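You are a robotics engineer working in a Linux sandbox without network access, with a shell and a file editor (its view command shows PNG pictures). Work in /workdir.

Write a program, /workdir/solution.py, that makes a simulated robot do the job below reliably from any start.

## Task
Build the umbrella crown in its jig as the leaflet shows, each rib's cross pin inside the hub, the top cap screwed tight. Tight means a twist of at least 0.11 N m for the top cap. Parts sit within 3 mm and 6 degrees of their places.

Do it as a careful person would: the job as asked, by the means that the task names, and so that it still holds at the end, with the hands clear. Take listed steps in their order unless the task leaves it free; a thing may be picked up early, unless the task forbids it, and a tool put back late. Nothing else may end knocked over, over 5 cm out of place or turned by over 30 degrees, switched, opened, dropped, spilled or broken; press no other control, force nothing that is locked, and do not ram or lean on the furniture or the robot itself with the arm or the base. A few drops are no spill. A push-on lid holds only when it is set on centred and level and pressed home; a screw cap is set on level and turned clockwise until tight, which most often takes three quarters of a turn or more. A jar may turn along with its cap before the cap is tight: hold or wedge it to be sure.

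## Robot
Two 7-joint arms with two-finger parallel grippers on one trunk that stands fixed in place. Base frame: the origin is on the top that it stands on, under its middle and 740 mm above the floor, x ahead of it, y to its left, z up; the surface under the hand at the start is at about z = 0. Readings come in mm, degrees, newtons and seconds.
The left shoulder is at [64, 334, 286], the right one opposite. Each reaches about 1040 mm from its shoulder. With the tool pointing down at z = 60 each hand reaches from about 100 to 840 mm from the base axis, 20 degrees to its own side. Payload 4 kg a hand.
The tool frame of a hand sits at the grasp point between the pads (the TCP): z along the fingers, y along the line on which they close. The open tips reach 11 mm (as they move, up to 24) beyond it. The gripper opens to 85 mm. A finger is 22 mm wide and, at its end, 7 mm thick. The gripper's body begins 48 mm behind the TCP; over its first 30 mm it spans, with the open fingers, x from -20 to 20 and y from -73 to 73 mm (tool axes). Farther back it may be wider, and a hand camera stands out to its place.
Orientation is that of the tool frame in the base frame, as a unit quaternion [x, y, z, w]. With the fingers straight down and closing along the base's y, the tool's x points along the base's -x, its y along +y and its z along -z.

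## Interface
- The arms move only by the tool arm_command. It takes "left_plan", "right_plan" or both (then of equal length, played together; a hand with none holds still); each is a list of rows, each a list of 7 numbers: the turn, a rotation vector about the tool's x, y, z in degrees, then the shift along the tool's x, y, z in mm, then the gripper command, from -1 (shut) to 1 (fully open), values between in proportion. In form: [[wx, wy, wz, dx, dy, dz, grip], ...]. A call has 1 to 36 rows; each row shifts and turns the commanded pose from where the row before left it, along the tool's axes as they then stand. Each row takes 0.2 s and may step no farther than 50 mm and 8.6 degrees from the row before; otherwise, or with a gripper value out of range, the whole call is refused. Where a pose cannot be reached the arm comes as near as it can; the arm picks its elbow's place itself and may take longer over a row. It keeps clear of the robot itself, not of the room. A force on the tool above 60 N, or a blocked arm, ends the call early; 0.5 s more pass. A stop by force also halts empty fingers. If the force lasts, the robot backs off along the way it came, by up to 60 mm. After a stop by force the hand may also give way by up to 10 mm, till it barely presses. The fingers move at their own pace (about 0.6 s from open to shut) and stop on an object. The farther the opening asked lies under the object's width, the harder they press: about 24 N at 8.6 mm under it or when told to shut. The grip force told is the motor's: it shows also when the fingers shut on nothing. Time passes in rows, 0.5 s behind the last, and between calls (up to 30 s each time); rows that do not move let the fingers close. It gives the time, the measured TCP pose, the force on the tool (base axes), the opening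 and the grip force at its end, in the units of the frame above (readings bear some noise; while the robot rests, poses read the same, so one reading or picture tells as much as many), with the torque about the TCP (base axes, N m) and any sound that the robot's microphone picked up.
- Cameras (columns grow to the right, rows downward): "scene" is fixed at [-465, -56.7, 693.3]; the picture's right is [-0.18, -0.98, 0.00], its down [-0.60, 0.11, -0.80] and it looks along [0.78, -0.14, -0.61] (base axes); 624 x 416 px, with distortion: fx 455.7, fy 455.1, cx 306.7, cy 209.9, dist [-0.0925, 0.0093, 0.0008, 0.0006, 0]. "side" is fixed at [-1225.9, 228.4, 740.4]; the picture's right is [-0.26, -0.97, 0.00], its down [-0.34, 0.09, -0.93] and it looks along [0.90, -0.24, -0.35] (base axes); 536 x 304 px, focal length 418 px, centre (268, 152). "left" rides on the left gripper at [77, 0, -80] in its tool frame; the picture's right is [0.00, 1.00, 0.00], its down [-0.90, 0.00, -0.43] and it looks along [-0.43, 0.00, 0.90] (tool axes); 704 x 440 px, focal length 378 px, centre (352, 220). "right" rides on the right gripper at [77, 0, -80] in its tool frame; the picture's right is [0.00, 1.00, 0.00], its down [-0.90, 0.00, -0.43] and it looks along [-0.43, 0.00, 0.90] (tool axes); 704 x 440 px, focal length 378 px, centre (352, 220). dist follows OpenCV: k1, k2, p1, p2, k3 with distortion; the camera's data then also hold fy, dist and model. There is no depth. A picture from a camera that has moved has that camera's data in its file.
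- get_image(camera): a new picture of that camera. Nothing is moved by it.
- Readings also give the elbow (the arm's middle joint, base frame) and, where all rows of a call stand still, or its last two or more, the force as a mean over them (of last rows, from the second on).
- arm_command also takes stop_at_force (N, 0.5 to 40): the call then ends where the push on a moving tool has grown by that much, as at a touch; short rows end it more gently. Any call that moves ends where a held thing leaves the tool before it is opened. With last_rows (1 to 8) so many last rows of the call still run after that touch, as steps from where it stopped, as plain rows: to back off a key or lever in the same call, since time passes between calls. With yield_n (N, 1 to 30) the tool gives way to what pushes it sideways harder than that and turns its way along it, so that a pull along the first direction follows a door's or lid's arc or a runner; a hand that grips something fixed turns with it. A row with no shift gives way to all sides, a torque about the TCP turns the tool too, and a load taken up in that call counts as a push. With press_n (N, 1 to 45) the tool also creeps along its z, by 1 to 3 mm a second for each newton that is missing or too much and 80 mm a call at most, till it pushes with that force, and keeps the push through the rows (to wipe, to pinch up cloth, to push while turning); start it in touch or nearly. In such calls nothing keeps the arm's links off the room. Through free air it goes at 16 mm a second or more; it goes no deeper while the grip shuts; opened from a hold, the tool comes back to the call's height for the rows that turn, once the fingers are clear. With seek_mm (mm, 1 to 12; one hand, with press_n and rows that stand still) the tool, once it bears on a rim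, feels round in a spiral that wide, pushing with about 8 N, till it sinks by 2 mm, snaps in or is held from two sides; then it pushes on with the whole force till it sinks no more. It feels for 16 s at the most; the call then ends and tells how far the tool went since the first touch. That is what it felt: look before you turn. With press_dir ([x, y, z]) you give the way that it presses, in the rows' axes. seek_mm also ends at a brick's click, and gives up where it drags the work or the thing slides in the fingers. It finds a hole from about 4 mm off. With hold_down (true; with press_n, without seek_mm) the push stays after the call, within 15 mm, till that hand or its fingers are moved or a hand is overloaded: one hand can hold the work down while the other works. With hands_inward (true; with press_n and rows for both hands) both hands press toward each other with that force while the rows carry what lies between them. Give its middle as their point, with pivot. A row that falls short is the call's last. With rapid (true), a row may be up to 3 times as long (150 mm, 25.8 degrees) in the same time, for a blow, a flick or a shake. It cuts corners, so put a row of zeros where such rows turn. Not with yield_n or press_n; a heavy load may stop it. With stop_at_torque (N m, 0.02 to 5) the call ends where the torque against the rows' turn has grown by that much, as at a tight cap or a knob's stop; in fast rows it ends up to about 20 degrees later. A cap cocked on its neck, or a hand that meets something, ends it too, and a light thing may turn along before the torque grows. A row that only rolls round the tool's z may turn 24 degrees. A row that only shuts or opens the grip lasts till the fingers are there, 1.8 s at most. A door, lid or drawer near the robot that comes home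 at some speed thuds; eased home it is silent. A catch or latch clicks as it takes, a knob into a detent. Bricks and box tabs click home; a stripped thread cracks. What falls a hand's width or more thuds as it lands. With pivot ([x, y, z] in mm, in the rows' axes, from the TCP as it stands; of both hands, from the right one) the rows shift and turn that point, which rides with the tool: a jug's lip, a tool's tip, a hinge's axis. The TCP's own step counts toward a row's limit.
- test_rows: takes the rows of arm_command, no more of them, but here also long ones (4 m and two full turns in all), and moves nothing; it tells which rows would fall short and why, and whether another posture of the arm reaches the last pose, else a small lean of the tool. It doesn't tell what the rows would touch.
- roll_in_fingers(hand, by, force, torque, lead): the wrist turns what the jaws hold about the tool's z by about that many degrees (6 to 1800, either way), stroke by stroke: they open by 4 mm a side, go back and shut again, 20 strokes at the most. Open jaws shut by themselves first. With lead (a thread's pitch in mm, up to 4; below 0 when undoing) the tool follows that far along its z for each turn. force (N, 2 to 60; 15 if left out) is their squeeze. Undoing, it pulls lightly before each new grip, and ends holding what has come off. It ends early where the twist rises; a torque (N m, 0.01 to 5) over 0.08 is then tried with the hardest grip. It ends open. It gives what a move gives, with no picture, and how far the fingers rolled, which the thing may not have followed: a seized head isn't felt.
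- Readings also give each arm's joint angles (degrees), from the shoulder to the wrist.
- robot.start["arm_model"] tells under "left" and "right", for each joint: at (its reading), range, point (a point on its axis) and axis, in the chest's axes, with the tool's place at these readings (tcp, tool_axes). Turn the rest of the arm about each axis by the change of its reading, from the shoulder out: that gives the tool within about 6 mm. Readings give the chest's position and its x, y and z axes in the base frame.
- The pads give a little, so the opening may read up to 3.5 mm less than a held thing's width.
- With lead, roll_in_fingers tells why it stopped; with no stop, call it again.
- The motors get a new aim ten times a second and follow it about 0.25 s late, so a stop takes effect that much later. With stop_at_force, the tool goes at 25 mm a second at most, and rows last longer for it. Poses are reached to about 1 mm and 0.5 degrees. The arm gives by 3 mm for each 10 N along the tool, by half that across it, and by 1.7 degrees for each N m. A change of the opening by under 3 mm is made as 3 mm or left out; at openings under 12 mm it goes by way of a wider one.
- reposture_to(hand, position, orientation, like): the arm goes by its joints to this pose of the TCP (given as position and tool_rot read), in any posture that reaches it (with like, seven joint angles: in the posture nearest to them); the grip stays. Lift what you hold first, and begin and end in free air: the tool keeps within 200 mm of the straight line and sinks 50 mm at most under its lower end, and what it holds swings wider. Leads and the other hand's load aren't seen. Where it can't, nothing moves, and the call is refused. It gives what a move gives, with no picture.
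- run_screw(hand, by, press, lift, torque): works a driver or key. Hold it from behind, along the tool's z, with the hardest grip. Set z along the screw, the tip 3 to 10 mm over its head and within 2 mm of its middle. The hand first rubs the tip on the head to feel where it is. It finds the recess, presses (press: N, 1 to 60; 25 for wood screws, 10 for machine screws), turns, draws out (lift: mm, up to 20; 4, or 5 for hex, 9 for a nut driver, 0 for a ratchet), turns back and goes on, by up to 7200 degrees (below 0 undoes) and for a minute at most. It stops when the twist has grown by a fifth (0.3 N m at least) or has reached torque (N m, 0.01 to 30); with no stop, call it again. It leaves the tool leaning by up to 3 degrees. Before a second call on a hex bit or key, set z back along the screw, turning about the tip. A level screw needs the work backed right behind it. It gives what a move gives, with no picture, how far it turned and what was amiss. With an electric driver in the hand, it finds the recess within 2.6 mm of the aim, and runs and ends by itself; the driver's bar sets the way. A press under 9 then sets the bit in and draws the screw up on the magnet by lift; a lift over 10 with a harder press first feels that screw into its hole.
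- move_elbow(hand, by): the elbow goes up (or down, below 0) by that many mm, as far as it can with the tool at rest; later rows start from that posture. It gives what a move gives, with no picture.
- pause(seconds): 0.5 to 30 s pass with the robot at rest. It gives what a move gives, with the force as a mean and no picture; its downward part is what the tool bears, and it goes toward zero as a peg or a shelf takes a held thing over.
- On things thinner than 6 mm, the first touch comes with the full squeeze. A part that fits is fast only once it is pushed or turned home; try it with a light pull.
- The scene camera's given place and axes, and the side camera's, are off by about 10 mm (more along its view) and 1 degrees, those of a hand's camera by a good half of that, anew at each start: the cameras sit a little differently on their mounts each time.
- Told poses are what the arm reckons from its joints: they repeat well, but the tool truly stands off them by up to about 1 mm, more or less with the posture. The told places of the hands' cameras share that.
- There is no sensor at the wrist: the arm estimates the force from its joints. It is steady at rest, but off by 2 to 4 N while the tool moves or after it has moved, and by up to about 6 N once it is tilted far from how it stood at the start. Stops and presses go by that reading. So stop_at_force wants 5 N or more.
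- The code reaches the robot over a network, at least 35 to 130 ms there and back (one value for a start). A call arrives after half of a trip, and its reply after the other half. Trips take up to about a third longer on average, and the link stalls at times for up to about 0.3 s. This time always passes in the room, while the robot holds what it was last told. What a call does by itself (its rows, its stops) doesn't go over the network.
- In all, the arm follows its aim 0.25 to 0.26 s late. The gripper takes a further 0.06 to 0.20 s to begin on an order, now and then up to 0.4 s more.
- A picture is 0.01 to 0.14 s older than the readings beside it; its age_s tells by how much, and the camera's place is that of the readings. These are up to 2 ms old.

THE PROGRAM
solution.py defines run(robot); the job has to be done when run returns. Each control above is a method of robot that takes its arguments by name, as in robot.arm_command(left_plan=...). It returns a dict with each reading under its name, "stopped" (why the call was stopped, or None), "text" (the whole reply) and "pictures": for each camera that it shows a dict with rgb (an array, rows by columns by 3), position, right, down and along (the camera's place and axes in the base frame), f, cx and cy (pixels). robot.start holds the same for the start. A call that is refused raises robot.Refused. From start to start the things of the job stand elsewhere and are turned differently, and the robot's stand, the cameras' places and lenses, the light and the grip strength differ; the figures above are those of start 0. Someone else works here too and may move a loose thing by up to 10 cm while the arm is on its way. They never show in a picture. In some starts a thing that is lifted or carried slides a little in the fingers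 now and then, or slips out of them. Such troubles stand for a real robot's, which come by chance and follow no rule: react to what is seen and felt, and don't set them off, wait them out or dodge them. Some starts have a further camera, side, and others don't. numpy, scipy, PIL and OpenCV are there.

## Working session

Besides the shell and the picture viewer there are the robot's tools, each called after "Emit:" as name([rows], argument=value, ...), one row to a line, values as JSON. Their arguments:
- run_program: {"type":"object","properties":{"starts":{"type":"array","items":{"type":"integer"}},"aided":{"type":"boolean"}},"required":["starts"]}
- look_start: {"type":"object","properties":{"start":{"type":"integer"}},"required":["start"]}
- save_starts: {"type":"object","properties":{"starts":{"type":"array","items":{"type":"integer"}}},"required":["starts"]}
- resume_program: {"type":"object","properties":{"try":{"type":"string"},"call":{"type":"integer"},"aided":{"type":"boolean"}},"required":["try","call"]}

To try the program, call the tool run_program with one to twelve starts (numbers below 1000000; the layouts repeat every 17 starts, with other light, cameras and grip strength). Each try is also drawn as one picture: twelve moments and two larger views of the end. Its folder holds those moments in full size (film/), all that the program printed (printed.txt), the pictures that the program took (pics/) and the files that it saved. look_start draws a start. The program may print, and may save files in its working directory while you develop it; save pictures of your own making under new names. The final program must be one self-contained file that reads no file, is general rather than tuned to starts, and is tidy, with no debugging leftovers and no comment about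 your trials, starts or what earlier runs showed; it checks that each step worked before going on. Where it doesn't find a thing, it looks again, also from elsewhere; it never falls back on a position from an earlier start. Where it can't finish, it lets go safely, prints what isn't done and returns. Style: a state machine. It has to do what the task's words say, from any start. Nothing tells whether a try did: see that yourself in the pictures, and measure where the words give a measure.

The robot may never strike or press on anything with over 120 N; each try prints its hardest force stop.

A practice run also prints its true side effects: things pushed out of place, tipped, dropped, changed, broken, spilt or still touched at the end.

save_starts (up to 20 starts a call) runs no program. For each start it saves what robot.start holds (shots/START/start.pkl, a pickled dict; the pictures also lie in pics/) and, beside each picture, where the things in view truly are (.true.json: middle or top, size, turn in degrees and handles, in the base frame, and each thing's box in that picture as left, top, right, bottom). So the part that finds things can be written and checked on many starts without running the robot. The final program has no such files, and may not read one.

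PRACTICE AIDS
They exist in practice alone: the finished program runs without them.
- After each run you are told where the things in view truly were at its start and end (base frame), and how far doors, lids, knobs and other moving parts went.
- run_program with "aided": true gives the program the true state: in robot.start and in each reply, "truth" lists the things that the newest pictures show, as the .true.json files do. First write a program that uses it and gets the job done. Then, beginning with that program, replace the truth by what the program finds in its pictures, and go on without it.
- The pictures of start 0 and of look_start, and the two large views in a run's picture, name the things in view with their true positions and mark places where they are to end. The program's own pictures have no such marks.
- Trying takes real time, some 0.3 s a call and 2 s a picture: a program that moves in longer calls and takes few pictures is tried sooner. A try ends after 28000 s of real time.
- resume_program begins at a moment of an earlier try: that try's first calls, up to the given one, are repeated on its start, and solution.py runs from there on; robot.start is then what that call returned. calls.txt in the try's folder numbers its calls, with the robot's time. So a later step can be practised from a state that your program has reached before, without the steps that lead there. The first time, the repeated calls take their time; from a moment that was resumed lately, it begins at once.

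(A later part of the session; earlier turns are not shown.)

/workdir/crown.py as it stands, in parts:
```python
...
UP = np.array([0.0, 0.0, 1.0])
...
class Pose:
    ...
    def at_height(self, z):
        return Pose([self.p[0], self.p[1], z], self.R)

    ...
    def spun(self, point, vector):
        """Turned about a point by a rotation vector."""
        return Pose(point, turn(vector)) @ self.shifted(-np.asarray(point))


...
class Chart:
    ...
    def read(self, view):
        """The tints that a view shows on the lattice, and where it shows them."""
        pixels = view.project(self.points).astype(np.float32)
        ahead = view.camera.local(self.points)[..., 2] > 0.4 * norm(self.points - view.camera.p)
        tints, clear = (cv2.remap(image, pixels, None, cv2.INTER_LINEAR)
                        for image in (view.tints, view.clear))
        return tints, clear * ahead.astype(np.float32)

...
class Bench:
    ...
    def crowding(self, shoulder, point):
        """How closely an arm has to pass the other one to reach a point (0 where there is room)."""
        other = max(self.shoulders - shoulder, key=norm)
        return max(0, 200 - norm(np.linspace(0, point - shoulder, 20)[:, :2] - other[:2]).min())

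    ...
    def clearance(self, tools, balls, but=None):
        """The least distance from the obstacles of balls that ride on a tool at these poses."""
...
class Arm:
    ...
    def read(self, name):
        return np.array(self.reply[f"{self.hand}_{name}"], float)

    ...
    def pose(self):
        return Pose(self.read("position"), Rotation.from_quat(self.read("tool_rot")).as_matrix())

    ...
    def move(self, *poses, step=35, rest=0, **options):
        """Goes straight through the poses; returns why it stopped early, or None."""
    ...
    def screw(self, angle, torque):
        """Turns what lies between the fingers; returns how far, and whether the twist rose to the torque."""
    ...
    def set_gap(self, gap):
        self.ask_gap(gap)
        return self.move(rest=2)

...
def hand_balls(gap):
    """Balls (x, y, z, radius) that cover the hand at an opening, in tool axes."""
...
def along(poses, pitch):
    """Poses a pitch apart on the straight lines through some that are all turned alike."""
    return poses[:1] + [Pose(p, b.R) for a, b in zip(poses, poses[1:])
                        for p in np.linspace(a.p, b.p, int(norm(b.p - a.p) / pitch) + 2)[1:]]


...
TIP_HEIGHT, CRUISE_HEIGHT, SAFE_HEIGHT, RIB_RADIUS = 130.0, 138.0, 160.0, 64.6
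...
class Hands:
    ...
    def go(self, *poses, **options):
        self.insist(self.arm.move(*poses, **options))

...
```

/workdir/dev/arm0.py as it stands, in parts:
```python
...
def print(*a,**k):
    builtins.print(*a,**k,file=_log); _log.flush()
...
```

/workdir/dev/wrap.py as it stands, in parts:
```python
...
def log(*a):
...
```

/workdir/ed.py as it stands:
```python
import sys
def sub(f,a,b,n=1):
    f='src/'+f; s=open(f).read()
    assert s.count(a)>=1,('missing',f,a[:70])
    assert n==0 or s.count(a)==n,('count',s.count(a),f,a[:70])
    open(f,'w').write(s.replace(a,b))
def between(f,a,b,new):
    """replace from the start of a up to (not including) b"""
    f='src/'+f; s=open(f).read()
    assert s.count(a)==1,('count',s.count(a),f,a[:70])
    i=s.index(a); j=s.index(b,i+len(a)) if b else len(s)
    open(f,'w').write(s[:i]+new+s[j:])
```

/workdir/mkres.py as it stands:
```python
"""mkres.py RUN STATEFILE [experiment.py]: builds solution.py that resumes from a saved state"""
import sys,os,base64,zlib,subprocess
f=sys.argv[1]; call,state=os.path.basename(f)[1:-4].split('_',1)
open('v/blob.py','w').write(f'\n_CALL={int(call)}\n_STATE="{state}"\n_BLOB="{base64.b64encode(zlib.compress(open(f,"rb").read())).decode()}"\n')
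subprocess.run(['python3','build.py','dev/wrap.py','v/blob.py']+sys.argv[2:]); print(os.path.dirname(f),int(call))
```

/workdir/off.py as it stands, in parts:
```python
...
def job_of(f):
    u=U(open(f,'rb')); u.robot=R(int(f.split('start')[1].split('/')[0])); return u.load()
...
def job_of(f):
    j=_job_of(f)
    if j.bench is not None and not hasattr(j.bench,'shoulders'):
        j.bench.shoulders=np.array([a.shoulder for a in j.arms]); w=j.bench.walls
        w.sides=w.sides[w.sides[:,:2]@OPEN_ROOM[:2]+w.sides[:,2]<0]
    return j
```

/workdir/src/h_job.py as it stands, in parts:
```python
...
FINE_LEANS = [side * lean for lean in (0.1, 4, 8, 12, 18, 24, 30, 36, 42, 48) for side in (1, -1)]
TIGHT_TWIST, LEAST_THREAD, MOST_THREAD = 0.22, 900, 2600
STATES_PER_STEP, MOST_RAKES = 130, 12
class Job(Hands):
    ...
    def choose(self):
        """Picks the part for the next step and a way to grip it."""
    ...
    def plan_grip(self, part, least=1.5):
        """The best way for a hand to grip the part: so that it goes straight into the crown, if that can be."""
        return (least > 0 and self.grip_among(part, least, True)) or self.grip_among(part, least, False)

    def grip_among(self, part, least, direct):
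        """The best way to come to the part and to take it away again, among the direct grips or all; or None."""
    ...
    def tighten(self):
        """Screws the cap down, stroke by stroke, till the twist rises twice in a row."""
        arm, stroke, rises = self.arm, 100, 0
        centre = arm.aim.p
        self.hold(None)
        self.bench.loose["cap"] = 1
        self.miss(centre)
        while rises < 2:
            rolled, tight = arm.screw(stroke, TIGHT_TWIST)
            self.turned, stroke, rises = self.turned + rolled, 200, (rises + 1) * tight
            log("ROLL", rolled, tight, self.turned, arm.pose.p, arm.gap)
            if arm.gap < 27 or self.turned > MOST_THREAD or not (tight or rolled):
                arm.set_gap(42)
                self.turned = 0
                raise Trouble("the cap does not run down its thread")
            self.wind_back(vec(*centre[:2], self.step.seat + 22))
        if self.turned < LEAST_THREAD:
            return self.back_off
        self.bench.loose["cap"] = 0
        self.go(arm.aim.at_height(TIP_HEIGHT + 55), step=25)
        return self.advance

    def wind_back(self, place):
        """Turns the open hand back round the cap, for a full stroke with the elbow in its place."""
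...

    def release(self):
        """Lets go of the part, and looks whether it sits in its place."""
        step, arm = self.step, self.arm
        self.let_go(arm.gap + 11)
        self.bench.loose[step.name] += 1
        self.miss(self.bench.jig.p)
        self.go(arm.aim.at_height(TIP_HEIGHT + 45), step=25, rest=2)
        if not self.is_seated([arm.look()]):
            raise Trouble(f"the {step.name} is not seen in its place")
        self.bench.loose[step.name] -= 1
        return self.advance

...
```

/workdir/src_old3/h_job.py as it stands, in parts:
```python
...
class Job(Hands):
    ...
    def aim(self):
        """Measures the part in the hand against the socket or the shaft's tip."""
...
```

```bash
cd /workdir && cat src/f_plan.py src/g_move.py
```

```text
# ---------------------------------------------------------------- grips and plans


@lru_cache(maxsize=None)
def hand_balls(gap):
    """Balls (x, y, z, radius) that cover the hand at an opening, in tool axes."""
    tip, y = tip_reach(gap), gap / 2
    side = [(x, y + 3.5, tip - z, 4.5) for x in (-7, 0, 7) for z in (4.5, 12, 20, 28)]
    side += [(0, y + 9, tip - 11, 8), (0, y + 9, tip - 24, 8), (0, y + 15, tip - 42, 14),
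             (0, 42 + 0.3 * y, -58, 19), (0, 26, -68, 21), (84, 22, -93, 18), (-42, 12, -83, 19)]
    middle = [(0, 0, -68, 20), (0, 0, -112, 46), (55, 0, -95, 18), (84, 0, -93, 18), (0, 0, -165, 48),
              (48, 0, -168, 35), (0, 0, -230, 50), (0, 0, -305, 60)]
    return np.array(side + [(x, -y, z, r) for x, y, z, r in side] + middle, float)


@lru_cache(maxsize=None)
def finger_points(gap):
    """Points of the fingers and the palm at an opening, in tool axes."""
    ys = [side * (gap / 2 + y) for side in (1, -1) for y in (2, 6)]
    return np.array([*product((-12, 0, 12), ys, tip_reach(gap) - np.arange(0.5, 30, 2.5)), (0, 0, -46)])


def backed(tool, distance):
    """A tool pose drawn back along the fingers."""
    return tool.shifted(-distance * tool.R[:, 2])


def along(poses, pitch):
    """Poses a pitch apart on the straight lines through some that are all turned alike."""
    return poses[:1] + [Pose(p, b.R) for a, b in zip(poses, poses[1:])
                        for p in np.linspace(a.p, b.p, int(norm(b.p - a.p) / pitch) + 2)[1:]]


# Where the fingers close on a part, how wide it is there, and how far their tips may pass that point.
Hold = namedtuple("Hold", "place width bites cost", defaults=[0])
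# A straight way for a hand, the opening on it, and the joint angles with which it begins.
Plan = namedtuple("Plan", "arm way opening cost width joints", defaults=[0, None, None])

TIP_HEIGHT, CRUISE_HEIGHT, SAFE_HEIGHT, RIB_RADIUS = 130.0, 138.0, 160.0, 64.6
HANDOVER_COST = 80
FINGER_CORNERS = np.array([*product((-11, 11), (-5, 5), [24.3])])
SHUT_FINGERS = Shape(bar(-11, 11, 6, -14, 24.3, pitch=2.5), bar(-7, 7, 12, -14, 16, pitch=2.5))
FOLDS = (-15, 0, 112, 0, 83), (-2, 0, 105, 0, 77), (-25, 0, 100, 0, 105)


class Step:
    """One part of the build: where it may be gripped, and where it ends in the jig.

    seat is the height of the part's foot in the crown, entry where it meets the crown on its way
    down, and end how far the hand takes it; it may bear that much (slack) higher. proof is the
    share of its edges that has to be seen in the crown.
    """

    def __init__(self, name, holds, seat, entry=TIP_HEIGHT, end=None, slack=2.0, sector=0, proof=0.4):
        self.name, self.kind, self.holds, self.sector, self.proof = name, KINDS[name], holds, sector, proof
        self.seat, self.entry, self.end, self.slack = seat, entry, end or seat, slack
        self.beyond = 0 if name == "runner" else max(4, slack)
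        spins = [("spin", angle) for angle in {"shaft": (5, -5, *range(-10, -56, -5)), "hub": (5, -5, 0)}.get(name, ())]
        self.remedies = [("centre", 1), *[("sight", 45)] * (name == "shaft"), ("seek", 2), *spins[:2],
                         ("seek", 4), *spins[2:]]

    def goals(self, jig):
        """The poses in which the part is right in the jig."""
        if self.name == "rib":
            return [jig @ upright([0, 0, 0], 60 * self.sector) @ Pose([RIB_RADIUS, 0, self.seat])]
        return [jig @ upright([0, 0, self.seat], yaw) for yaw in range(0, 360, self.kind.period or 15)]

    def balls(self, pose):
        """Balls that outline the part at a pose."""
        points = self.kind.bulk.points
        points = points[::len(points) // 60 + 1]
        return np.c_[pose.apply(points), np.full(len(points), 2.0)]

    def upper_side(self, part):
        """The part's pose, turned over if it is the same that way and then lies more upright."""
        return max((part @ side for side in self.kind.sides), key=lambda pose: pose.R[2, 2])

    @staticmethod
    def skew(held):
        """How far the fingers point from straight down the part, given its pose in the hand."""
        return angle_between(held.R[:, 2], -UP)

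    @staticmethod
    def stands(held, width):
        """Whether a hand that holds the part so can stand it on a level."""
        balls = hand_balls(width)
        return (held.local(balls[:, :3])[:, 2] - balls[:, 3] > np.where(balls[:, 3] > 10, 4, -5)).all()

    def grips(self, part, leans, floor, tight=False):
        """Tool pose, opening, cost and width of each way to grip the part with level jaws.

        For a tight place there are more of them, with a narrow opening and nearer to the pads' edges.
        """
        axis = self.kind.axis(part)
        lying = abs(axis[2]) < 0.97
        yaws = (bearing(axis) + vec(0, 180) if lying
                else part.yaw + np.arange(0, 360, 60 if self.name == "shaft" else 5 if tight else 15))
        spares = (6,) if tight else (11, 7) if self.name == "rib" else (16, 8)
        for side, yaw, hold in product(self.kind.sides, yaws, self.holds):
            pose = part @ side
            square = angle_about(heading(yaw + 90), pose.R[:, 2], UP)
            bites = (6.5, 3) if lying and part.tilt > 3 else hold.bites
            angles = {*leans, square} if len(leans) > 1 and abs(square) < 50 else leans
            for lean, bite, edge in product(angles, bites, (0, 1.5)[:1 + tight]):
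                R, anchor = tool_down(yaw, lean), pose.apply(hold.place)
                behind = np.clip((0.3 * bite + edge) / np.tan(np.radians(max(abs(lean), 1))), 2, 18 if edge else 11)
                corner = (anchor - np.copysign(behind, lean) * heading(yaw)) * FLAT
                corner[2] = max(anchor[2] - bite, floor + 0.7)
                tool = Pose(corner - R @ vec(np.copysign(11, lean), 0, tip_reach(hold.width)), R)
                held = tool.inverse() @ pose
                if self.skew(held) > 91 and len(self.kind.sides) > 1:
                    continue
                if self.kind.shape.distance(held.local(finger_points(hold.width))).min() < 0:
                    continue
                cost = abs(lean) / 6 + 5 * (bite != bites[0]) + 3 * edge
                if self.skew(held) < (40 if self.name == "shaft" else 5):
                    cost += hold.cost
                elif self.name != "shaft" and self.stands(held, hold.width):
                    cost += hold.cost + 12 + self.skew(held) / 8
                else:
                    cost += HANDOVER_COST + 20 - hold.cost + abs(lean) / 6
                for spare in spares:
                    yield tool, hold.width + spare, cost + 6 * (spare != spares[0]), hold.width

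    def in_jaws(self, held, gap):
        """The part's pose in the hand once the jaws have shut on it and turned it square to them."""
        kind, jaws = self.kind, vec(0, 1, 0)
        axis = kind.axis(held)
        grip = held.apply(kind.middle) + axis * ((tip_reach(gap) * UP - held.apply(kind.middle)) @ axis)
        held = held.spun(grip, np.cross(axis, jaws) / norm(np.cross(axis, jaws)) * (angle_between(axis, jaws) - 90))
        if kind.length:
            axis, period = kind.axis(held), 180 if self.name == "rib" else 60
            edgewise = period / 2 * (gap > (4.7 if self.name == "rib" else 9.6))
            held = held.spun(grip, axis * wrap(angle_about(axis, held.R[:, 1], jaws) + edgewise, period))
        return min((held.shifted(-grip * jaws) @ side for side in kind.sides), key=self.skew)


RIB_HOLDS = [Hold((x, 0, 3), 3.7, (4,), cost) for x, cost in ((-12, 0), (6, 8), (-32, 12), (26, 20), (-41, 30))]
RIB_HOLDS += [Hold((50, 0, 3), 5.6, (4,), 35)]
STEPS = [
    Step("shaft", [Hold((0, 0, 80), 9, (18, 4)), Hold((0, 0, 28), 9, (4,), 20)], 12, entry=34, slack=10),
    Step("runner", [Hold((0, 0, 28), 25.6, (6, 1.5)), Hold((0, 0, 8), 17, (4,), 20)], 34, end=39),
    Step("spring", [Hold((0, 0, 15), 14.4, (8, 3))], 66, proof=0.3),
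    Step("hub", [Hold((0, 0, 15), 35.4, (6, 2)), Hold((0, 0, 5), 18, (4,), 20)], 87.3),
    *[Step("rib", RIB_HOLDS, 103, entry=113, slack=1.2, sector=sector) for sector in range(6)],
    Step("plate", [Hold((0, 0, 6), 16.8, (1.3,)), Hold((0, 0, 1.5), 33.6, (3,), 20)], 108.3, slack=1.5, proof=0.52),
    Step("washer", [Hold((0, 0, 3), 21.6, (2.1,))], 117.3),
    Step("cap", [Hold((0, 0, 10), 27.2, (6, 1))], 123.3, end=127.1)]


def best_plan(bench, options, but=None, least=1.5, allowed=None):
    """The best of the plans that has room and is in reach, with its joint angles; or None."""
    def shunned(plan):
        end = plan.way[-1]
        fails = sum(norm(end.p - bad.p) < 40 and (end.R * bad.R).sum() > 2.8 for bad in plan.arm.failures)
        return plan._replace(cost=plan.cost + 25 * fails + bench.crowding(plan.arm.shoulder, end.p) / 4)

    best = None
    for plan in sorted(map(shunned, options), key=lambda option: option.cost):
        if best and plan.cost >= best.cost:
            break
        if not all(map(plan.arm.spans, plan.way)):
            continue
        room = bench.clearance(along(plan.way, 12), hand_balls(plan.opening), but)
        cost = plan.cost + 1.5 * max(0, 6 - room) + 5 * max(0, 1.5 - room)
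        if room < least or (best and cost >= best.cost) or (allowed and not allowed(plan)):
            continue
        arm, aloft = plan.arm, plan.arm.raised(plan.way[0], max(SAFE_HEIGHT, plan.way[0].p[2]))
        joints = arm.posture(plan.way)
        if joints is not None and arm.within_limits(arm.inverse(aloft, joints)):
            cost += abs(joints[2]) / 8 + max(0, 35 - joints[3]) / 3 + max(0, 15 - joints[5])
            cost += max(0, abs(joints[6]) - 120) / 15 + abs(joints[6] - arm.joints[6]) / 50
            if not best or cost < best.cost:
                best = plan._replace(cost=cost, joints=joints)
    return best


def climbs(arm, pose, joints):
    """For each of a row of heights: the poses that lead up to it, or as far as they can, and the joints there."""
    top = None
    for z in np.arange(SAFE_HEIGHT, 481, 25):
        poses = [pose] + [arm.raised(pose, level) for level in sorted({SAFE_HEIGHT, z}) if level > pose.p[2] + 1]
        there = arm.inverse(poses[-1], joints)
        if there is not None and (np.abs(there) < arm.limits[:, 1]).all():
            top = poses, there
        yield top


def detours(arm, bench):
    """Ways from one posture to another: directly, drawn in close to the base, or by way of the jig's side."""
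    yield lambda a, b: [a, b]
    if bench:
        for fold in FOLDS:
            yield lambda a, b: [a, vec(a[0], *fold, a[6]), vec(b[0], *fold, b[6]), b]
        for base in arm.base_angle(bench.jig.p) + vec(0, -25, 25, -50, 50):
            yield lambda a, b: [a, vec(base, *a[1:]), vec(base, *b[1:]), b]


def free_way(bench, arm, goal, joints, balls, detour):
    """The poses that lead up, the joint angles to swing through, and the poses that lead down to the goal."""
    best = None
    for level, ends in enumerate(zip(climbs(arm, arm.aim, arm.joints), climbs(arm, goal, joints))):
        if not all(ends):
            continue
        (up, a), (down, b) = ends
        stops = detour(a, b)
        swing = np.vstack([np.linspace(p, q, int(np.abs(q - p)[:6].max() / 2 + abs(q - p)[6] / 12) + 2)
                           for p, q in zip(stops, stops[1:])])
        room = 99
        if bench:
            aloft = [pose for pose in along(up, 20) + along(down, 20) if pose.p[2] > SAFE_HEIGHT - 2]
            room = min(bench.clearance([arm.forward(q)[0] for q in swing], balls),
                       bench.clearance(aloft, balls) + 12, min(map(arm.elbow_room, swing)) + 15)
        cost = level / 2 + max(0, 18 - room)
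        if room > 1 and (not best or cost < best[0]):
            best = cost, (up[1:], stops[1:], down[::-1])
        if room > 18:
            break


def pushed(kind, part, spot, shift):
    """Where a part ends that is pushed along by one spot of it."""
    lever = (spot - part.apply(kind.middle)) * FLAT
    return part.spun(spot, np.degrees(np.cross(lever, shift)) / (lever @ lever + 33 ** 2)).shifted(shift)


def way_out(jig, kind, part):
    """How far a part has come along the middle of a gap between the jig's posts."""
    points = jig.local(part.apply(kind.middle) + np.outer([0, -1, 1], kind.length * kind.axis(part)))
    gaps = [points @ heading(yaw) - 0.7 * abs(points @ heading(yaw + 90)) for yaw in range(30, 360, 60)]
    return max(middle + max(ends) for middle, *ends in gaps) / 2


def behind(points, tool, way):
    """The tool's pose drawn back against a way till the shut fingers are clear of the points."""
    steps = np.arange(0, 45, 1.5)
    room = SHUT_FINGERS.distance(tool.local(points + steps[:, None, None] * way).reshape(-1, 3))
    return tool.shifted(-(steps[room.reshape(len(steps), -1).min(1) < 0].max(initial=0) + 3) * way)


def plan_rake(bench, arms, step, part):
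    """A way to set the shut fingers' tips down behind a part and push it toward the jig's edge; or None."""
    kind, jig, options = step.kind, bench.jig, []
    outline, axis = part.apply(kind.shape.points), kind.axis(part)
    for offset in (-48, -24, 0, 24, 48) if kind.length else (0,):
        spot, tools = (part.apply(kind.middle) + offset * axis) * FLAT + (Jig.FLOOR + 1.2) * UP, []
        near = outline[norm(outline - spot) < 40]
        for yaw, lean, roll in product(range(0, 360, 10), (10, 25, 38, 50, 60), (0, 90, 180, 270)):
            R = tool_down(yaw, lean) @ turn_z(roll)
            corners = FINGER_CORNERS @ R.T
            tool = Pose(spot - corners[np.argsort(corners[:, 2])[:2]].mean(0), R)
            if (lean < 20 or (spot - jig.p) @ heading(yaw) < 0) and bench.clearance([tool], hand_balls(0), part.p) > -5:
                tools.append(tool)
        for way in map(heading, range(0, 360, 20)):
            starts = []
            for length in (18, 36, 60) if not kind.length or abs(way @ axis) < 0.77 else ():
                places = [pushed(kind, part, spot, share * length * way) for share in (0.3, 0.6, 1)]
                gain = way_out(jig, kind, places[-1]) - way_out(jig, kind, part)
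                if (gain < 6 or norm((places[-1].apply(kind.middle) - jig.p)[:2]) > Jig.RADIUS - 6
                        or bench.clearance(places, step.balls(Pose()) * [1, 1, 1, 0], part.p) < -1):
                    continue
                starts = starts or [behind(near[::len(near) // 80 + 1], tool, way) for tool in tools]
                for start, arm in product(starts, arms):
                    end = start.shifted((length + 3) * way)
                    poses = [backed(start, 120), start, end, backed(end, 120)]
                    options.append(Plan(arm, poses, 0, start.tilt / 6 - gain))
    return best_plan(bench, options, part.p, -3)


def plan_handover(bench, step, giver, held, taker, spots):
    """Plans for both hands by which the other one takes the part from above; or None for both."""
    own, pairs = hand_balls(round(giver.gap)), []
    for side in step.kind.sides:
        for tool, opening, cost, width in step.grips(Pose(), [0], -np.inf):
            tool, other = held @ side @ tool, hand_balls(opening)
            centres = np.array([pose.apply(other[:, :3]) for pose in along([backed(tool, 70), tool], 5)])
            room = (norm(centres[:, :, None] - own[:, :3]) - other[:, 3:] - own[:, 3]).min()
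            if room > 1.5:
                pairs.append((cost - 3 * min(room, 12), tool, opening, width))
    middle, across = held.apply(step.kind.middle), unit(giver.shoulder - taker.shoulder)
    for _, tool, opening, width in sorted(pairs, key=lambda pair: pair[0])[:3]:
        apart = unit(tool.R[:, 2] - UP)
        level = turn(unit(np.cross(apart, across)) * angle_between(apart, across))
        for z, spot in product((170, 260), spots):
            options = []
            for yaw, roll in product((0, -25, 25), range(0, 360, 30)):
                giving = Pose(spot + z * UP, turn_z(yaw) @ turn(roll * across) @ level) @ Pose(-middle)
                taking = giving @ tool
                if max(giving.R[2, 2], taking.R[2, 2]) < 0.1:
                    options.append([Plan(giver, [giving, backed(giving, 70)], round(giver.gap) + 16),
                                    Plan(taker, [backed(taking, 70), taking], opening, 0, width)])
            options = [[best_plan(bench, [plan], least=10) for plan in pair] for pair in options
                       if all(plan.arm.spans(pose) for plan in pair for pose in plan.way)]
            if any(map(all, options)):
                return min(filter(all, options), key=lambda pair: pair[0].cost + pair[1].cost)
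    return None, None


# ---------------------------------------------------------------- both arms over the bench


class Hands:
    """Moves one arm at a time over the bench and keeps the other out of its way."""

    def __init__(self, robot):
        self.arms = [Arm(robot, "right"), Arm(robot, "left")]
        self.arm, self.bench = self.arms[0], None

    @property
    def other(self):
        return self.arms[self.arm is self.arms[0]]

    def go(self, *poses, **options):
        self.insist(self.arm.move(*poses, **options))

    def insist(self, why):
        if why:
            raise Trouble(f"the {self.arm.hand} arm stopped: {why}")
        if self.arm.has_lost_load():
            raise Trouble(f"the {self.arm.hand} hand has lost its part")

    def travel(self, goal, joints=None):
        """Takes the hand up, over the things on the bench, and down to the goal."""
        arm, bench = self.arm, self.bench
        joints = arm.posture([goal]) if joints is None else joints
        if joints is None:
            raise NoWay("a place is out of reach")
        balls = np.vstack([hand_balls(round(arm.gap)), arm.load])
        for detour in detours(arm, bench):
            way = free_way(bench, arm, goal, joints, balls, detour)
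            log("WAY", way and [q.round() for q in way[1]]) if not way or len(way[1]) > 1 else None
            if way:
                up, stops, down = way
                if up:
                    self.go(*up, step=45)
                with suppress(NoWay):
                    for stop in stops:
                        self.insist(arm.swing_to(down[0] if stop is stops[-1] else arm.forward(stop)[0], stop))
                    return self.go(*down[1:], rest=2)
        raise NoWay("there is no free way for the hand")

    def park(self, arm):
        """Folds an arm up over its own base."""
        if not arm.parked:
            self.arm = arm
            joints = vec(arm.base_angle(arm.home), -2, 0, 22, 0, 113, np.clip(arm.joints[6], -90, 90))
            self.travel(arm.forward(joints)[0], joints)
            arm.parked = True

    def use(self, arm):
        """Gives the bench to one arm."""
        self.park(self.arms[arm is self.arms[0]])
        self.arm = arm
        if arm.jig is None:
            self.calibrate(self.bench.jig)

    def look_round(self, place):
        """Four views from a place high over the bench."""
        arm, views = self.arm, []
        inward = bearing(arm.shoulder - place)
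        for angle in vec(135, 45, -45, -135) * np.copysign(1, arm.joints[6]):
            self.travel(Pose(place, tool_down(inward + angle)))
            views.append(arm.look())
        return views

    def look_at(self, place):
        """Up to four views of a place on the bench, from as near as there is room."""
        def reach(arm):
            return norm((place - arm.shoulder)[:2]) - 330 * (arm is self.arm) * (norm((place - arm.shoulder)[:2]) < 680)

        self.use(min(self.arms, key=reach))
        arm, views = self.arm, []
        arm.ask_gap(85)
        for yaw in bearing(arm.shoulder - place) + vec(135, 45, -45, -135) * np.copysign(1, arm.joints[6]):
            options = []
            for z, aside, way in product((210, 260, 310, 360), (0, 50, 100, 150), range(0, 360, 45)):
                tool = arm.raised(Pose(place + 30 * heading(yaw) + aside * heading(way), tool_down(yaw)), z)
                right, down, ahead = (tool @ CAMERA).local(place)
                if (abs(right / ahead) < 0.6 and -0.45 < down / ahead < 0.2 and (aside or not way)
                        and not self.bench.screen(place[None] + 40 * UP, tool.apply(CAMERA.p))[0]):
                    options.append(Plan(arm, [tool], 85, z / 4 + aside / 3))
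            plan = best_plan(self.bench, options, least=15)
            if plan:
                with suppress(NoWay):
                    self.travel(plan.way[0], plan.joints)
                    views.append(arm.look())
        return views

    def calibrate(self, near):
        """Learns how the camera sits and where this arm finds the jig; returns the views."""
        arm, views = self.arm, []
        inward, place = bearing(arm.shoulder - near.p), near.p + 185 * UP
        side = np.copysign(1, arm.joints[6])
        arm.ask_gap(85)
        self.travel(Pose(place + (0 if self.bench else 200) * UP, tool_down(inward + 90 * side)))
        self.go(Pose(place, arm.aim.R), rest=2)
        views.append(arm.look())
        self.travel(Pose(place, tool_down(inward - 90 * side)))
        views.append(arm.look())
        for shift in (-45, 45):
            self.go(Pose(place + arm.aim.R @ vec(20, shift, 0), arm.aim.R), rest=2)
            views.append(arm.look())
        mount, jig = calibrate(views, near)
        log("CAL", arm.hand, mount, jig.pose.p, jig.pose.yaw, jig.support)
        if jig.support < 0.55:
            raise Trouble("the jig is not seen clearly")
        turns = round((near.yaw - jig.pose.yaw) / 60) if self.bench else 0
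        arm.mount, arm.jig = mount, jig.pose @ upright([0, 0, 0], 60 * turns)
        return views
```

```bash
cd /workdir && for r in runs/*_start368 runs/*_start164 runs/*_start11 runs/*_start351; do [ -f $r/log.txt ] && echo == $r && grep -v '^   \.' $r/log.txt | awk '/STEP washer/{f=1} f' | cut -c1-200 | grep -E "PLAN|SPOT|TROUBLE|HANDOVER" | head -8; done; cat sim.py off.py cover.py
```

```text
== runs/030_start368
PLAN True None
PLAN False None
PLAN False ('left', array([ 98.1, 199.2,  25.2]), 10, 48, 27.6, 32, array([149.,  34.,   0., 119.,  16.,  74.,  10.]))
PLAN True None
PLAN False None
PLAN False ('left', array([100.76, 200.13,  25.2 ]), 10, 48, 27.6, 43, array([149.,  33.,   0., 119.,  16.,  74.,  10.]))
PLAN True ('left', array([-80.07,  95.15,  25.  ]), 30, 0, 37.6, 0, array([121.,  14.,   0., 133.,  -0.,  33.,  29.]))
SPOT (array([-88.46, 105.19,  25.  ]), 48, array([149.,  39., -30., 133.,  60.,  70.,  -0.]), 4)
== runs/010_start164
== runs/027_start351
PLAN True None
PLAN False None
PLAN True None
PLAN False ('left', array([109.96, 199.65,  27.39]), 75, 24, 37.6, 39, array([ 90.,  14.,   0., 122.,   7.,  67.,  11.]))
PLAN True None
PLAN False None
PLAN True None
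PLAN False None
== runs/029_start351
PLAN True None
PLAN False None
PLAN False ('left', array([ 98.05, 199.16,  25.2 ]), 10, 48, 27.6, 32, array([149.,  34.,   0., 119.,  16.,  74.,  10.]))
PLAN True None
PLAN False None
PLAN False ('left', array([100.5 , 200.43,  25.2 ]), 10, 48, 27.6, 40, array([149.,  33.,   0., 119.,  16.,  74.,  10.]))
PLAN True ('left', array([120.05,   5.35,  25.  ]), 120, 0, 37.6, 1, array([ 79.,  12.,   0., 118.,  -0.,  50., -19.]))
SPOT (array([122.28,  -7.59,  25.  ]), 48, array([80., 54.,  0., 78.,  0., 96.,  0.]), 0)
"""kinematic dry run of the whole job from a saved survey: sim.py LAYOUT[,..] [seeds]"""
from t5 import *
import time,sys
FILES={int(f.split('start')[1].split('/')[0])%17:f for f in sorted(glob.glob('runs/02[67]_*/s0039_choose.pkl'))}
LOG=[]
TRUTH=pickle.load(open('v/truth.pkl','rb'))
FULL={'runner':'black runner','spring':'buffer spring','hub':'slotted hub','plate':'brass lock plate','washer':'red washer','cap':'top cap'}
crown.log=lambda *a: LOG.append(a)
class Stop(Exception): pass
def put(arm,q,pose=None):
    setq(arm,list(q))
    if pose is not None:
        arm.aim=pose; arm.reply[arm.hand+'_position']=pose.p; arm.reply[arm.hand+'_tool_rot']=Rotation.from_matrix(pose.R).as_quat()
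    arm.reply['stopped']=None
def gapit(arm):
    g=(arm.grip+1)*42.5
    if g<1: g=arm.job.plan.width if arm is arm.job.plan.arm and arm.job.plan.width else arm.job.taking.width if arm.job.taking else arm.gap
    if arm.load_gap and g<1: g=arm.gap
    arm.reply=dict(arm.reply); arm.reply[arm.hand+'_finger_gap']=g
def move(self,*poses,step=35,rest=0,**o):
    if not self.load_gap: gapit(self)
    for pose in poses:
        if 'stop_at_force' in o and self.job.held is not None and self is self.job.arm:
            foot=self.job.step.kind.span(pose@self.job.held)[0]
            low=self.job.step.end if norm(((pose@self.job.held).p-self.job.bench.jig.p)[:2])<70 else 0
            pose=pose.shifted(max(0,low-foot)*UP)
        q=self.joints; a=self.aim; spin=turn_of(a.R.T@pose.R); n=int(norm(pose.p-a.p)/30+norm(spin)/15)+1
        for i in range(1,n+1):
            q=self.inverse(Pose(a.p+(pose.p-a.p)*i/n,a.R@turn(spin*i/n)),q)
            if q is None or (np.abs(q)>self.limits[:,1]).any(): LOG.append(('SHORT',a.p,pose.p,q)); return 'it fell short of its aim'
        put(self,q,pose)
def swing(self,pose,joints):
    put(self,joints,pose); self.parked=False
class V:
    tool=Pose(); gap=0
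Arm.move=move; Arm.swing_to=swing; Arm.look=lambda self:V()
Arm.press=lambda self,*a,**k:None
Arm.screw=lambda self,a,t:(500.0,self.job.turned>900) if self.reply.__setitem__(self.hand+'_finger_gap',40) is None else 0
crown.has_slid=lambda *a:False
crown.fit=lambda views,shape,pose,*a,**k:Fit(pose,1.0,100)
Job.is_seated=lambda self,views:self.step.name in self.put_in
Job.confirm=lambda self,view:Pose()
def cal(self,near): self.arm.jig=near
Job.calibrate=cal
_rel=Job.release
def rel(self): self.put_in={self.step.name}; r=_rel(self); self.put_in=set(); return r
Job.release=rel
def upd(self,views,middle=None,half=560): return {n:[s._replace(score=1) for s in self.likely(n)] for n in self.seen}
Bench.update=upd
_sd=Job.set_down
def sd(self):
    pose=self.plan.way[1]@self.held; self.true=pose; return _sd(self)
sd.__name__="set_down"; Job.set_down=sd
def loc(views,kind,bench,place):
    j=bench.job
    return [Find(j.true,1,1,2)] if j.true is not None and norm((j.true.p-place)[:2])<160 else []
crown.locate=loc
def setup(layout):
    j=job_of(FILES[layout]); j.bench.job=j; j.true=None; j.put_in=set()
    j.bench.fixtures[1]=(Pose(),MAST)
    for n,full in FULL.items():
        t=[x for x in TRUTH[layout] if x['name']==full][0]
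        if not j.bench.likely(n) or norm(j.bench.likely(n)[0].pose.p[:2]-t['centre'][:2])>10: j.bench.seen[n]=[Sighting(upright([*t['centre'][:2],0],t['yaw']),1)]
    ribs=[x for x in TRUTH[layout] if x['name']=='umbrella rib']
    if len(ribs)==6: j.bench.seen['rib']=[Sighting(upright([*(vec(*x['centre'])+0.5*heading(x['yaw']))[:2],12],x['yaw']),1) for x in ribs]
    for arm in j.arms:
        arm.job=j
        q=vec(arm.base_angle(arm.home),-2,0,22,0,113,0) if arm.parked else arm.posture([arm.aim])
        put(arm,q,None if arm.parked else arm.aim)
    return j
def drive(j,only=None):
    LOG.clear(); state=j.choose; n=0; notes=[]
    while state:
        j.patience-=1; n+=1
        if only and (not j.todo or j.step is not only): break
        if state.__name__=='approach': j.true=j.sighting.pose
        if state.__name__ in('set_down','hand_over','lay_aside'): notes.append(j.step.name+':'+state.__name__)
        try:
            if state.__name__=='give_up' or j.troubles>5: notes.append('GIVEUP '+j.step.name); break
            if state.__name__=='finish': break
            state=state() if j.patience else None
        except Trouble as t:
            notes.append(f'{j.step.name}:{state.__name__}:{t}'); state=j.recover
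    return notes+[f'{sum(a[0]=="WAY" for a in LOG)} ways']
if __name__=='__main__':
    import builtins
    for layout in map(int,sys.argv[1].split(',')):
        t=time.time(); j=setup(layout); notes=drive(j); print(layout,len(j.todo),round(time.time()-t),notes,flush=True)
"""offline access to saved Job states"""
import pickle,glob,io,sys,numpy as np
import crown
from crown import *
from tools import lv,crop,draw,bgr
np.set_printoptions(precision=2,suppress=True,linewidth=200,legacy="1.25")
crown.log=lambda *a: print(*a)
class R:
    class Refused(Exception): pass
    def __init__(s,n): s.start=pickle.load(open(f'shots/{n if n<34 else n%17}/start.pkl','rb'))
class U(pickle.Unpickler):
    def persistent_load(self,k):
        return self.robot if k=="robot" else self.robot.start if k=="reply" else STEPS[k[1]] if k[0]=="step" else getattr(crown,k[1])
def job_of(f):
    u=U(open(f,'rb')); u.robot=R(int(f.split('start')[1].split('/')[0])); return u.load()
_job_of=job_of
def job_of(f):
    j=_job_of(f)
    if j.bench is not None and not hasattr(j.bench,'shoulders'):
        j.bench.shoulders=np.array([a.shoulder for a in j.arms]); w=j.bench.walls
        w.sides=w.sides[w.sides[:,:2]@OPEN_ROOM[:2]+w.sides[:,2]<0]
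    return j
from sim import *
import copy as cp
def clone(j):
    memo={id(s):s for s in STEPS}; memo.update({id(v):v for v in vars(crown).values() if isinstance(v,(Shape,Drum,Block))}); memo[id(j.arm.robot)]=j.arm.robot; memo[id(j.bench.walls)]=j.bench.walls
    for a in j.arms: memo[id(a.robot.start)]=a.robot.start; a.reply={k:v for k,v in a.reply.items() if k!='pictures'}
    return cp.deepcopy(j,memo)
N=int(sys.argv[2]); seed=int(sys.argv[3]) if len(sys.argv)>3 else 0
for L in map(int,sys.argv[1].split(',')):
    j=setup(L); rng=np.random.default_rng(L+100*seed)
    while j.todo:
        step=j.step
        if step.name not in('rib','shaft'):
            for k in range(N):
                old=j.bench.likely(step.name)[0]
                for _ in range(200):
                    p=old.pose.p+rng.uniform(30,100)*heading(rng.uniform(0,360))
                    ball=np.array([[0,0,10,1.0]])
                    if min((s.distance(q.local((p+6*UP)[None])))[0] for q,s in j.bench.obstacles(old.pose.p))>step.kind.radius+10: break
                c=clone(j); c.bench.seen[step.name]=[old._replace(pose=Pose(p,old.pose.R))]
                t=time.time()
                c.search=lambda: c.give_up if c.true is None or not c.missing else Job.search(c); 
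                def search(c=c): return Job.search(c) if c.missing and c.true is not None and len(c.visited)<2 else c.give_up
                c.search=search
                notes=drive(c,step)
                ok=not c.todo or c.step is not step
                print(L,step.name,p[:2].round(),'OK' if ok else 'FAIL',round(time.time()-t),notes,flush=True)
        drive(j,step)
        if j.todo and j.step is step: print(L,'STUCK',step.name); break
```

View /workdir/runs/040_start385/film.png

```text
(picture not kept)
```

```bash
cd /workdir && cp -r src src_040 && cat > /tmp/e.py <<'EOF'
import sys; sys.path.insert(0,'/workdir')
from ed import *
between('h_job.py','''    def plan_grip(self, part, least=1.5):''','''    def grip_among''','''    def plan_grip(self, part, least=1.5):
        """The best way for a hand to grip the part: so that it goes straight into the crown, if that can be.

        Grips with little room count too where the roomy one lies near the other arm, or after some trouble.
        """
        plan = (least > 0 and self.grip_among(part, least, True)) or self.grip_among(part, least, False)
        if plan and least > 0 and (self.troubles > 2 or self.bench.crowding(plan.arm.shoulder, plan.way[1].p)):
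            return min(filter(None, [plan, self.grip_among(part, -3, False)]), key=lambda option: option.cost)
        return plan

''')
EOF
python3 /tmp/e.py && python3 build.py && ls runs/040_start385/s02[89]* && cat > t15.py <<'EOF'
from off import *
import time,glob
for f in ('runs/040_start385/s0289_choose.pkl','runs/040_start385/s0306_choose.pkl'):
    j=job_of(f); t=time.time()
    print(j.troubles, j.choose().__name__, time.time()-t)
    p=j.plan; print(j.bench.clearance(along(p.way,12),hand_balls(p.opening),j.sighting.pose.p))
    for a in j.arms: print(a.hand,j.bench.crowding(a.shoulder,p.way[1].p))
EOF
python3 t15.py
```

```text
runs/040_start385/s0283_seat.pkl
runs/040_start385/s0286_release.pkl
runs/040_start385/s0289_advance.pkl
runs/040_start385/s0289_approach.pkl
runs/040_start385/s0289_choose.pkl
STEP washer 0
PLAN True None
PLAN False ('right', array([100.16, 200.93,  25.88]), 0, 44, 29.6, 72, array([138.,  58.,  42.,  67.,   7.,  79.,  70.]))
PLAN False ('left', array([ 98.63, 198.75,  25.2 ]), 10, 48, 27.6, 36, array([149.,  34.,   0., 119.,  16.,  74.,  10.]))
0 approach 10.096705675125122
1.6186931330508951
right 63.160523630761816
left 0
STEP washer 0
PLAN True None
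PLAN False ('right', array([100.16, 200.93,  25.88]), 0, 44, 29.6, 110, array([138.,  58.,  42.,  67.,   7.,  79.,  70.]))
PLAN False ('left', array([ 98.63, 198.75,  25.2 ]), 10, 48, 27.6, 48, array([149.,  34.,   0., 119.,  16.,  74.,  10.]))
4 approach 7.958937406539917
1.6186931330508951
right 63.160523630761816
left 0
```

```bash
cd /workdir && cat > /tmp/e.py <<'EOF'
import sys; sys.path.insert(0,'/workdir')
from ed import *
sub('h_job.py','''        self.bench.loose["cap"] = 0
        self.go(arm.aim.at_height(TIP_HEIGHT + 55), step=25)
        return self.advance
''','''        self.bench.loose["cap"] = 0
        return self.straighten
''')
sub('h_job.py','''    def release(self):''','''    def straighten(self):
        """Turns the whole crown back by the play in the jig's socket, which the tightening has taken up."""
        arm = self.arm
        arm.set_gap(0)
        arm.move(arm.aim.spun(arm.aim.p, SOCKET_PLAY * UP), rest=1)
        log("STRAIGHT", arm.gap, arm.read("ft_torque"), arm.read("ft_force"))
        arm.set_gap(42)
        arm.move(arm.aim.at_height(TIP_HEIGHT + 55), step=25)
        return self.advance

    def release(self):''')
sub('h_job.py','''TIGHT_TWIST, LEAST_THREAD, MOST_THREAD = 0.22, 900, 2600''','''TIGHT_TWIST, LEAST_THREAD, MOST_THREAD, SOCKET_PLAY = 0.22, 900, 2600, 5''')
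EOF
python3 /tmp/e.py && cat > dev/exp6.py <<'EOF'

def experiment(job, robot):
    def truth(tag):
        arm = job.arm
        keep = arm.aim
        arm.move(keep.at_height(200), step=25, rest=1)
        for cam in (arm.hand, "scene"):
            T = robot.get_image(camera=cam).get("truth") or []
            log("TRUTH", tag, cam, [(t["name"].split()[-1], [round(v, 1) for v in t["centre"]], t.get("yaw")) for t in T if t["name"].split()[-1] in ("cap", "shaft", "hub", "rib")])
        arm.move(keep, step=15, rest=1)
        return keep
    state = job.tighten()
    log("NEXT", state.__name__)
    keep = truth("tight")
    job.straighten()
    job.arm.move(keep, step=15, rest=1)
    truth("straight")
    for tq in (0.12, 0.16):
        log("PROBE", tq, job.arm.screw(60, tq), job.arm.reply["text"][-400:])
        job.wind_back(keep.p)
        truth("probe")
    job.arm.move(job.arm.aim.at_height(260))
EOF
python3 mkres.py runs/030_start357/s0381_tighten.pkl dev/exp6.py; python3 - <<'EOF'
import json,glob
f=sorted(glob.glob('/workdir/shots/0/pics/*.true.json'))[0]
print(open(f).read()[:700])
EOF
```

```text
runs/030_start357 381
{"time_s": 0.0, "things": [{"name": "umbrella shaft", "centre": [264.0, 81.0, 65.0], "size": [10.0, 9.0, 118.0], "yaw": -23.0, "tilt": 0, "foot_top_z": [6.0, 124.0]}, {"name": "black runner", "centre": [6.0, -86.0, 16.0], "size": [26.0, 26.0, 32.0], "yaw": -57.0, "tilt": 0, "foot_top_z": [0.0, 32.0]}, {"name": "buffer spring", "centre": [51.0, -170.0, 10.0], "size": [15.0, 15.0, 20.0], "yaw": 46.0, "tilt": 0, "foot_top_z": [0.0, 20.0]}, {"name": "slotted hub", "centre": [198.0, -73.0, 10.0], "size": [36.0, 36.0, 21.0], "yaw": -38.0, "tilt": 0, "foot_top_z": [0.0, 21.0]}, {"name": "brass lock plate", "centre": [218.0, 195.0, 5.0], "size": [34.0,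 34.0, 9.0], "yaw": 147.0, "tilt": 0, "foot_top_
```

Emit:
resume_program(try="runs/030_start357", call=381, aided=true)

```text
start 357: the program ran to its end; ended at 1009 s after 70 calls; force stops 0; side effects: none; picture: runs/041_start357/film.png
truly, at the start (base frame, mm): umbrella shaft middle [264.0, 81.0, 65.0], turned -23.0 degrees; black runner middle [6.0, -86.0, 16.0], turned -57.0 degrees; buffer spring middle [51.0, -170.0, 10.0], turned 46.0 degrees; slotted hub middle [198.0, -73.0, 10.0], turned -38.0 degrees; brass lock plate middle [218.0, 195.0, 5.0], turned 147.0 degrees; red washer middle [137.0, -112.0, 3.0], turned -130.0 degrees; umbrella rib middle [340.0, -332.0, 15.0], turned 53.0 degrees; umbrella rib middle [364.0, -350.0, 15.0], turned 51.0 degrees; umbrella rib middle [387.0, -369.0, 15.0], turned 52.0 degrees; umbrella rib middle [411.0, -387.0, 15.0], turned 54.0 degrees; umbrella rib middle [435.0, -406.0, 15.0], turned 52.0 degrees; umbrella rib middle [458.0, -424.0, 15.0], turned 51.0 degrees; top cap middle [171.0, -5.0, 9.0], turned 116.0 degrees; crown leaflet middle [564.0, -73.0, 133.0], turned -49.0 degrees; rib rest middle [397.0, -381.0, 6.0], turned -38.0 degrees
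truly, at the end (base frame, mm): black runner middle [336.0, -152.0, 50.0], turned -104.0 degrees; buffer spring middle [336.0, -152.0, 76.0], turned 61.0 degrees; slotted hub middle [336.0, -152.0, 98.0], turned -49.0 degrees; brass lock plate middle [336.0, -151.0, 113.0], turned 156.0 degrees; umbrella rib middle [380.0, -197.0, 106.0], turned -45.0 degrees; umbrella rib middle [397.0, -136.0, 106.0], turned 15.0 degrees; umbrella rib middle [319.0, -213.0, 106.0], turned -104.0 degrees; umbrella rib middle [292.0, -107.0, 106.0], turned 136.0 degrees; umbrella rib middle [275.0, -168.0, 106.0], turned -164.0 degrees; umbrella rib middle [353.0, -91.0, 106.0], turned 75.0 degrees; top cap middle [336.0, -152.0, 132.0], turned 74.0 degrees; crown leaflet middle [564.0, -73.0, 133.0], turned -49.0 degrees; rib rest middle [397.0, -381.0, 6.0], turned -38.0 degrees; shaft stand middle [264.0, 81.0, 13.0], turned -23.0 degrees
```

```bash
cd /workdir && grep -E "ROLL|TRUTH|STRAIGHT|PROBE|NEXT|Trace|Error" runs/041_start357/log.txt | cut -c1-420 | tail -18
```

```text
ROLL 200.0 False 900.0 [ 335.9 -151.8  144.9] 41.2
ROLL 200.0 False 1100.0 [ 336.4 -151.7  144.7] 41.6
ROLL 200.0 False 1300.0 [ 337.2 -151.4  144.9] 41.6
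ROLL 200.0 False 1500.0 [ 335.7 -152.4  144.8] 41.2
ROLL 54.0 True 1554.0 [ 336.3 -152.1  145.3] 42.1
ROLL 18.0 True 1572.0 [ 336.3 -152.1  144.8] 41.2
NEXT straighten
TRUTH tight left [('hub', [336.0, -152.0, 98.0], -46.0), ('rib', [380.0, -197.0, 106.0], -45.0), ('rib', [397.0, -136.0, 106.0], 15.0), ('rib', [319.0, -213.0, 106.0], -105.0), ('rib', [292.0, -107.0, 106.0], 135.0), ('rib', [275.0, -168.0, 106.0], -165.0), ('rib', [353.0, -91.0, 106.0], 75.0), ('cap', [336.0, -152.0, 132.0], 79.0)]
TRUTH tight scene [('hub', [336.0, -152.0, 98.0], -46.0), ('rib', [380.0, -197.0, 106.0], -45.0), ('rib', [397.0, -136.0, 106.0], 15.0), ('rib', [319.0, -213.0, 106.0], -105.0), ('rib', [292.0, -107.0, 106.0], 135.0), ('rib', [275.0, -168.0, 106.0], -165.0), ('rib', [353.0, -91.0, 106.0], 75.0), ('cap', [336.0, -152.0, 132.0], 79.0)]
STRAIGHT 27.6 [ 0.03 -0.07 -0.06] [ 0.  -0.2  1.8]
TRUTH straight left [('hub', [336.0, -152.0, 98.0], -42.0), ('rib', [380.0, -196.0, 106.0], -46.0), ('rib', [396.0, -136.0, 106.0], 14.0), ('rib', [320.0, -213.0, 106.0], -106.0), ('rib', [291.0, -107.0, 106.0], 134.0), ('rib', [275.0, -168.0, 106.0], -166.0), ('rib', [352.0, -91.0, 106.0], 74.0), ('cap', [336.0, -152.0, 132.0], 84.0)]
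TRUTH straight scene [('hub', [336.0, -152.0, 98.0], -42.0), ('rib', [380.0, -196.0, 106.0], -46.0), ('rib', [396.0, -136.0, 106.0], 14.0), ('rib', [320.0, -213.0, 106.0], -106.0), ('rib', [291.0, -107.0, 106.0], 134.0), ('rib', [275.0, -168.0, 106.0], -166.0), ('rib', [352.0, -91.0, 106.0], 74.0), ('cap', [336.0, -152.0, 132.0], 84.0)]
PROBE 0.12 (18.0, True) orce: [3.69, 1.98, -0.29]
TRUTH probe left [('hub', [336.0, -152.0, 98.0], -48.0), ('rib', [380.0, -197.0, 106.0], -45.0), ('rib', [397.0, -136.0, 106.0], 15.0), ('rib', [319.0, -213.0, 106.0], -105.0), ('rib', [292.0, -107.0, 106.0], 136.0), ('rib', [275.0, -168.0, 106.0], -164.0), ('rib', [353.0, -91.0, 106.0], 75.0), ('cap', [336.0, -152.0, 132.0], 75.0)]
TRUTH probe scene [('hub', [336.0, -152.0, 98.0], -48.0), ('rib', [380.0, -197.0, 106.0], -45.0), ('rib', [397.0, -136.0, 106.0], 15.0), ('rib', [319.0, -213.0, 106.0], -105.0), ('rib', [292.0, -107.0, 106.0], 136.0), ('rib', [275.0, -168.0, 106.0], -164.0), ('rib', [353.0, -91.0, 106.0], 75.0), ('cap', [336.0, -152.0, 132.0], 75.0)]
PROBE 0.16 (9.0, True) force: [4.08, 1.67, -0.35]
TRUTH probe left [('hub', [336.0, -152.0, 98.0], -49.0), ('rib', [380.0, -197.0, 106.0], -45.0), ('rib', [397.0, -136.0, 106.0], 15.0), ('rib', [319.0, -213.0, 106.0], -104.0), ('rib', [292.0, -107.0, 106.0], 136.0), ('rib', [275.0, -168.0, 106.0], -164.0), ('rib', [353.0, -91.0, 106.0], 75.0), ('cap', [336.0, -152.0, 132.0], 74.0)]
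TRUTH probe scene [('hub', [336.0, -152.0, 98.0], -49.0), ('rib', [380.0, -197.0, 106.0], -45.0), ('rib', [397.0, -136.0, 106.0], 15.0), ('rib', [319.0, -213.0, 106.0], -104.0), ('rib', [292.0, -107.0, 106.0], 136.0), ('rib', [275.0, -168.0, 106.0], -164.0), ('rib', [353.0, -91.0, 106.0], 75.0), ('cap', [336.0, -152.0, 132.0], 74.0)]
```

```bash
cd /workdir && sed -i 's/0.22, 900, 2600, 5$/0.22, 900, 2600, 4/' src/h_job.py && ls runs/040_start382/*tighten* && cat > dev/exp6.py <<'EOF'

def experiment(job, robot):
    def truth(tag):
        arm = job.arm
        keep = arm.aim
        arm.move(keep.at_height(260), step=25, rest=1)
        for cam in (arm.hand, "scene"):
            T = robot.get_image(camera=cam).get("truth") or []
            log("TRUTH", tag, cam, [(t["name"].split()[-1], t.get("yaw")) for t in T if t["name"].split()[-1] in ("cap", "shaft", "hub", "rib")])
        arm.move(keep, step=15, rest=1)
        return keep
    state = job.tighten()
    log("NEXT", state.__name__)
    keep = truth("tight")
    job.straighten()
    job.arm.move(keep, step=15, rest=1)
    truth("straight")
    for tq in (0.11, 0.15, 0.22):
        log("PROBE", tq, job.arm.screw(60, tq))
        job.wind_back(keep.p)
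        truth("probe")
    job.arm.move(job.arm.aim.at_height(260))
EOF
python3 mkres.py $(ls runs/040_start382/*tighten* | head -1) dev/exp6.py
```

```text
runs/040_start382/s0322_tighten.pkl
runs/040_start382 322
```

Emit:
resume_program(try="runs/040_start382", call=322, aided=true)

```text
start 382: the program ran to its end; ended at 828 s after 74 calls; force stops 0; side effects: none; picture: runs/042_start382/film.png
truly, at the start (base frame, mm): umbrella shaft middle [359.0, 304.0, 65.0], turned -82.0 degrees; black runner middle [153.0, 304.0, 16.0], turned -23.0 degrees; buffer spring middle [136.0, 195.0, 10.0], turned -27.0 degrees; slotted hub middle [181.0, 53.0, 10.0], turned -117.0 degrees; brass lock plate middle [193.0, 584.0, 5.0], turned -13.0 degrees; red washer middle [433.0, 526.0, 3.0], turned 65.0 degrees; umbrella rib middle [270.0, -14.0, 15.0], turned 11.0 degrees; umbrella rib middle [275.0, -43.0, 15.0], turned 9.0 degrees; umbrella rib middle [280.0, -73.0, 15.0], turned 10.0 degrees; umbrella rib middle [285.0, -102.0, 15.0], turned 11.0 degrees; umbrella rib middle [290.0, -132.0, 15.0], turned 10.0 degrees; umbrella rib middle [295.0, -162.0, 15.0], turned 9.0 degrees; top cap middle [336.0, 407.0, 9.0], turned -158.0 degrees; crown leaflet middle [532.0, 175.0, 133.0], turned -89.0 degrees; shaft stand middle [359.0, 304.0, 13.0], turned -82.0 degrees; rib rest middle [279.0, -88.0, 6.0], turned -80.0 degrees
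truly, at the end (base frame, mm): umbrella shaft middle [280.0, 155.0, 71.0], turned -97.0 degrees; black runner middle [280.0, 155.0, 50.0], turned 27.0 degrees; slotted hub middle [280.0, 155.0, 98.0], turned -155.0 degrees; brass lock plate middle [279.0, 155.0, 113.0], turned -91.0 degrees; red washer middle [279.0, 155.0, 120.0], turned 32.0 degrees; umbrella rib middle [335.0, 186.0, 106.0], turned 31.0 degrees; umbrella rib middle [281.0, 218.0, 106.0], turned 90.0 degrees; umbrella rib middle [226.0, 187.0, 106.0], turned 151.0 degrees; umbrella rib middle [225.0, 124.0, 106.0], turned -149.0 degrees; umbrella rib middle [334.0, 123.0, 106.0], turned -29.0 degrees; umbrella rib middle [279.0, 93.0, 106.0], turned -89.0 degrees; top cap middle [280.0, 155.0, 132.0], turned 124.0 degrees; crown leaflet middle [532.0, 175.0, 133.0], turned -89.0 degrees; shaft stand middle [359.0, 304.0, 13.0], turned -82.0 degrees; rib rest middle [279.0, -88.0, 6.0], turned -80.0 degrees
```

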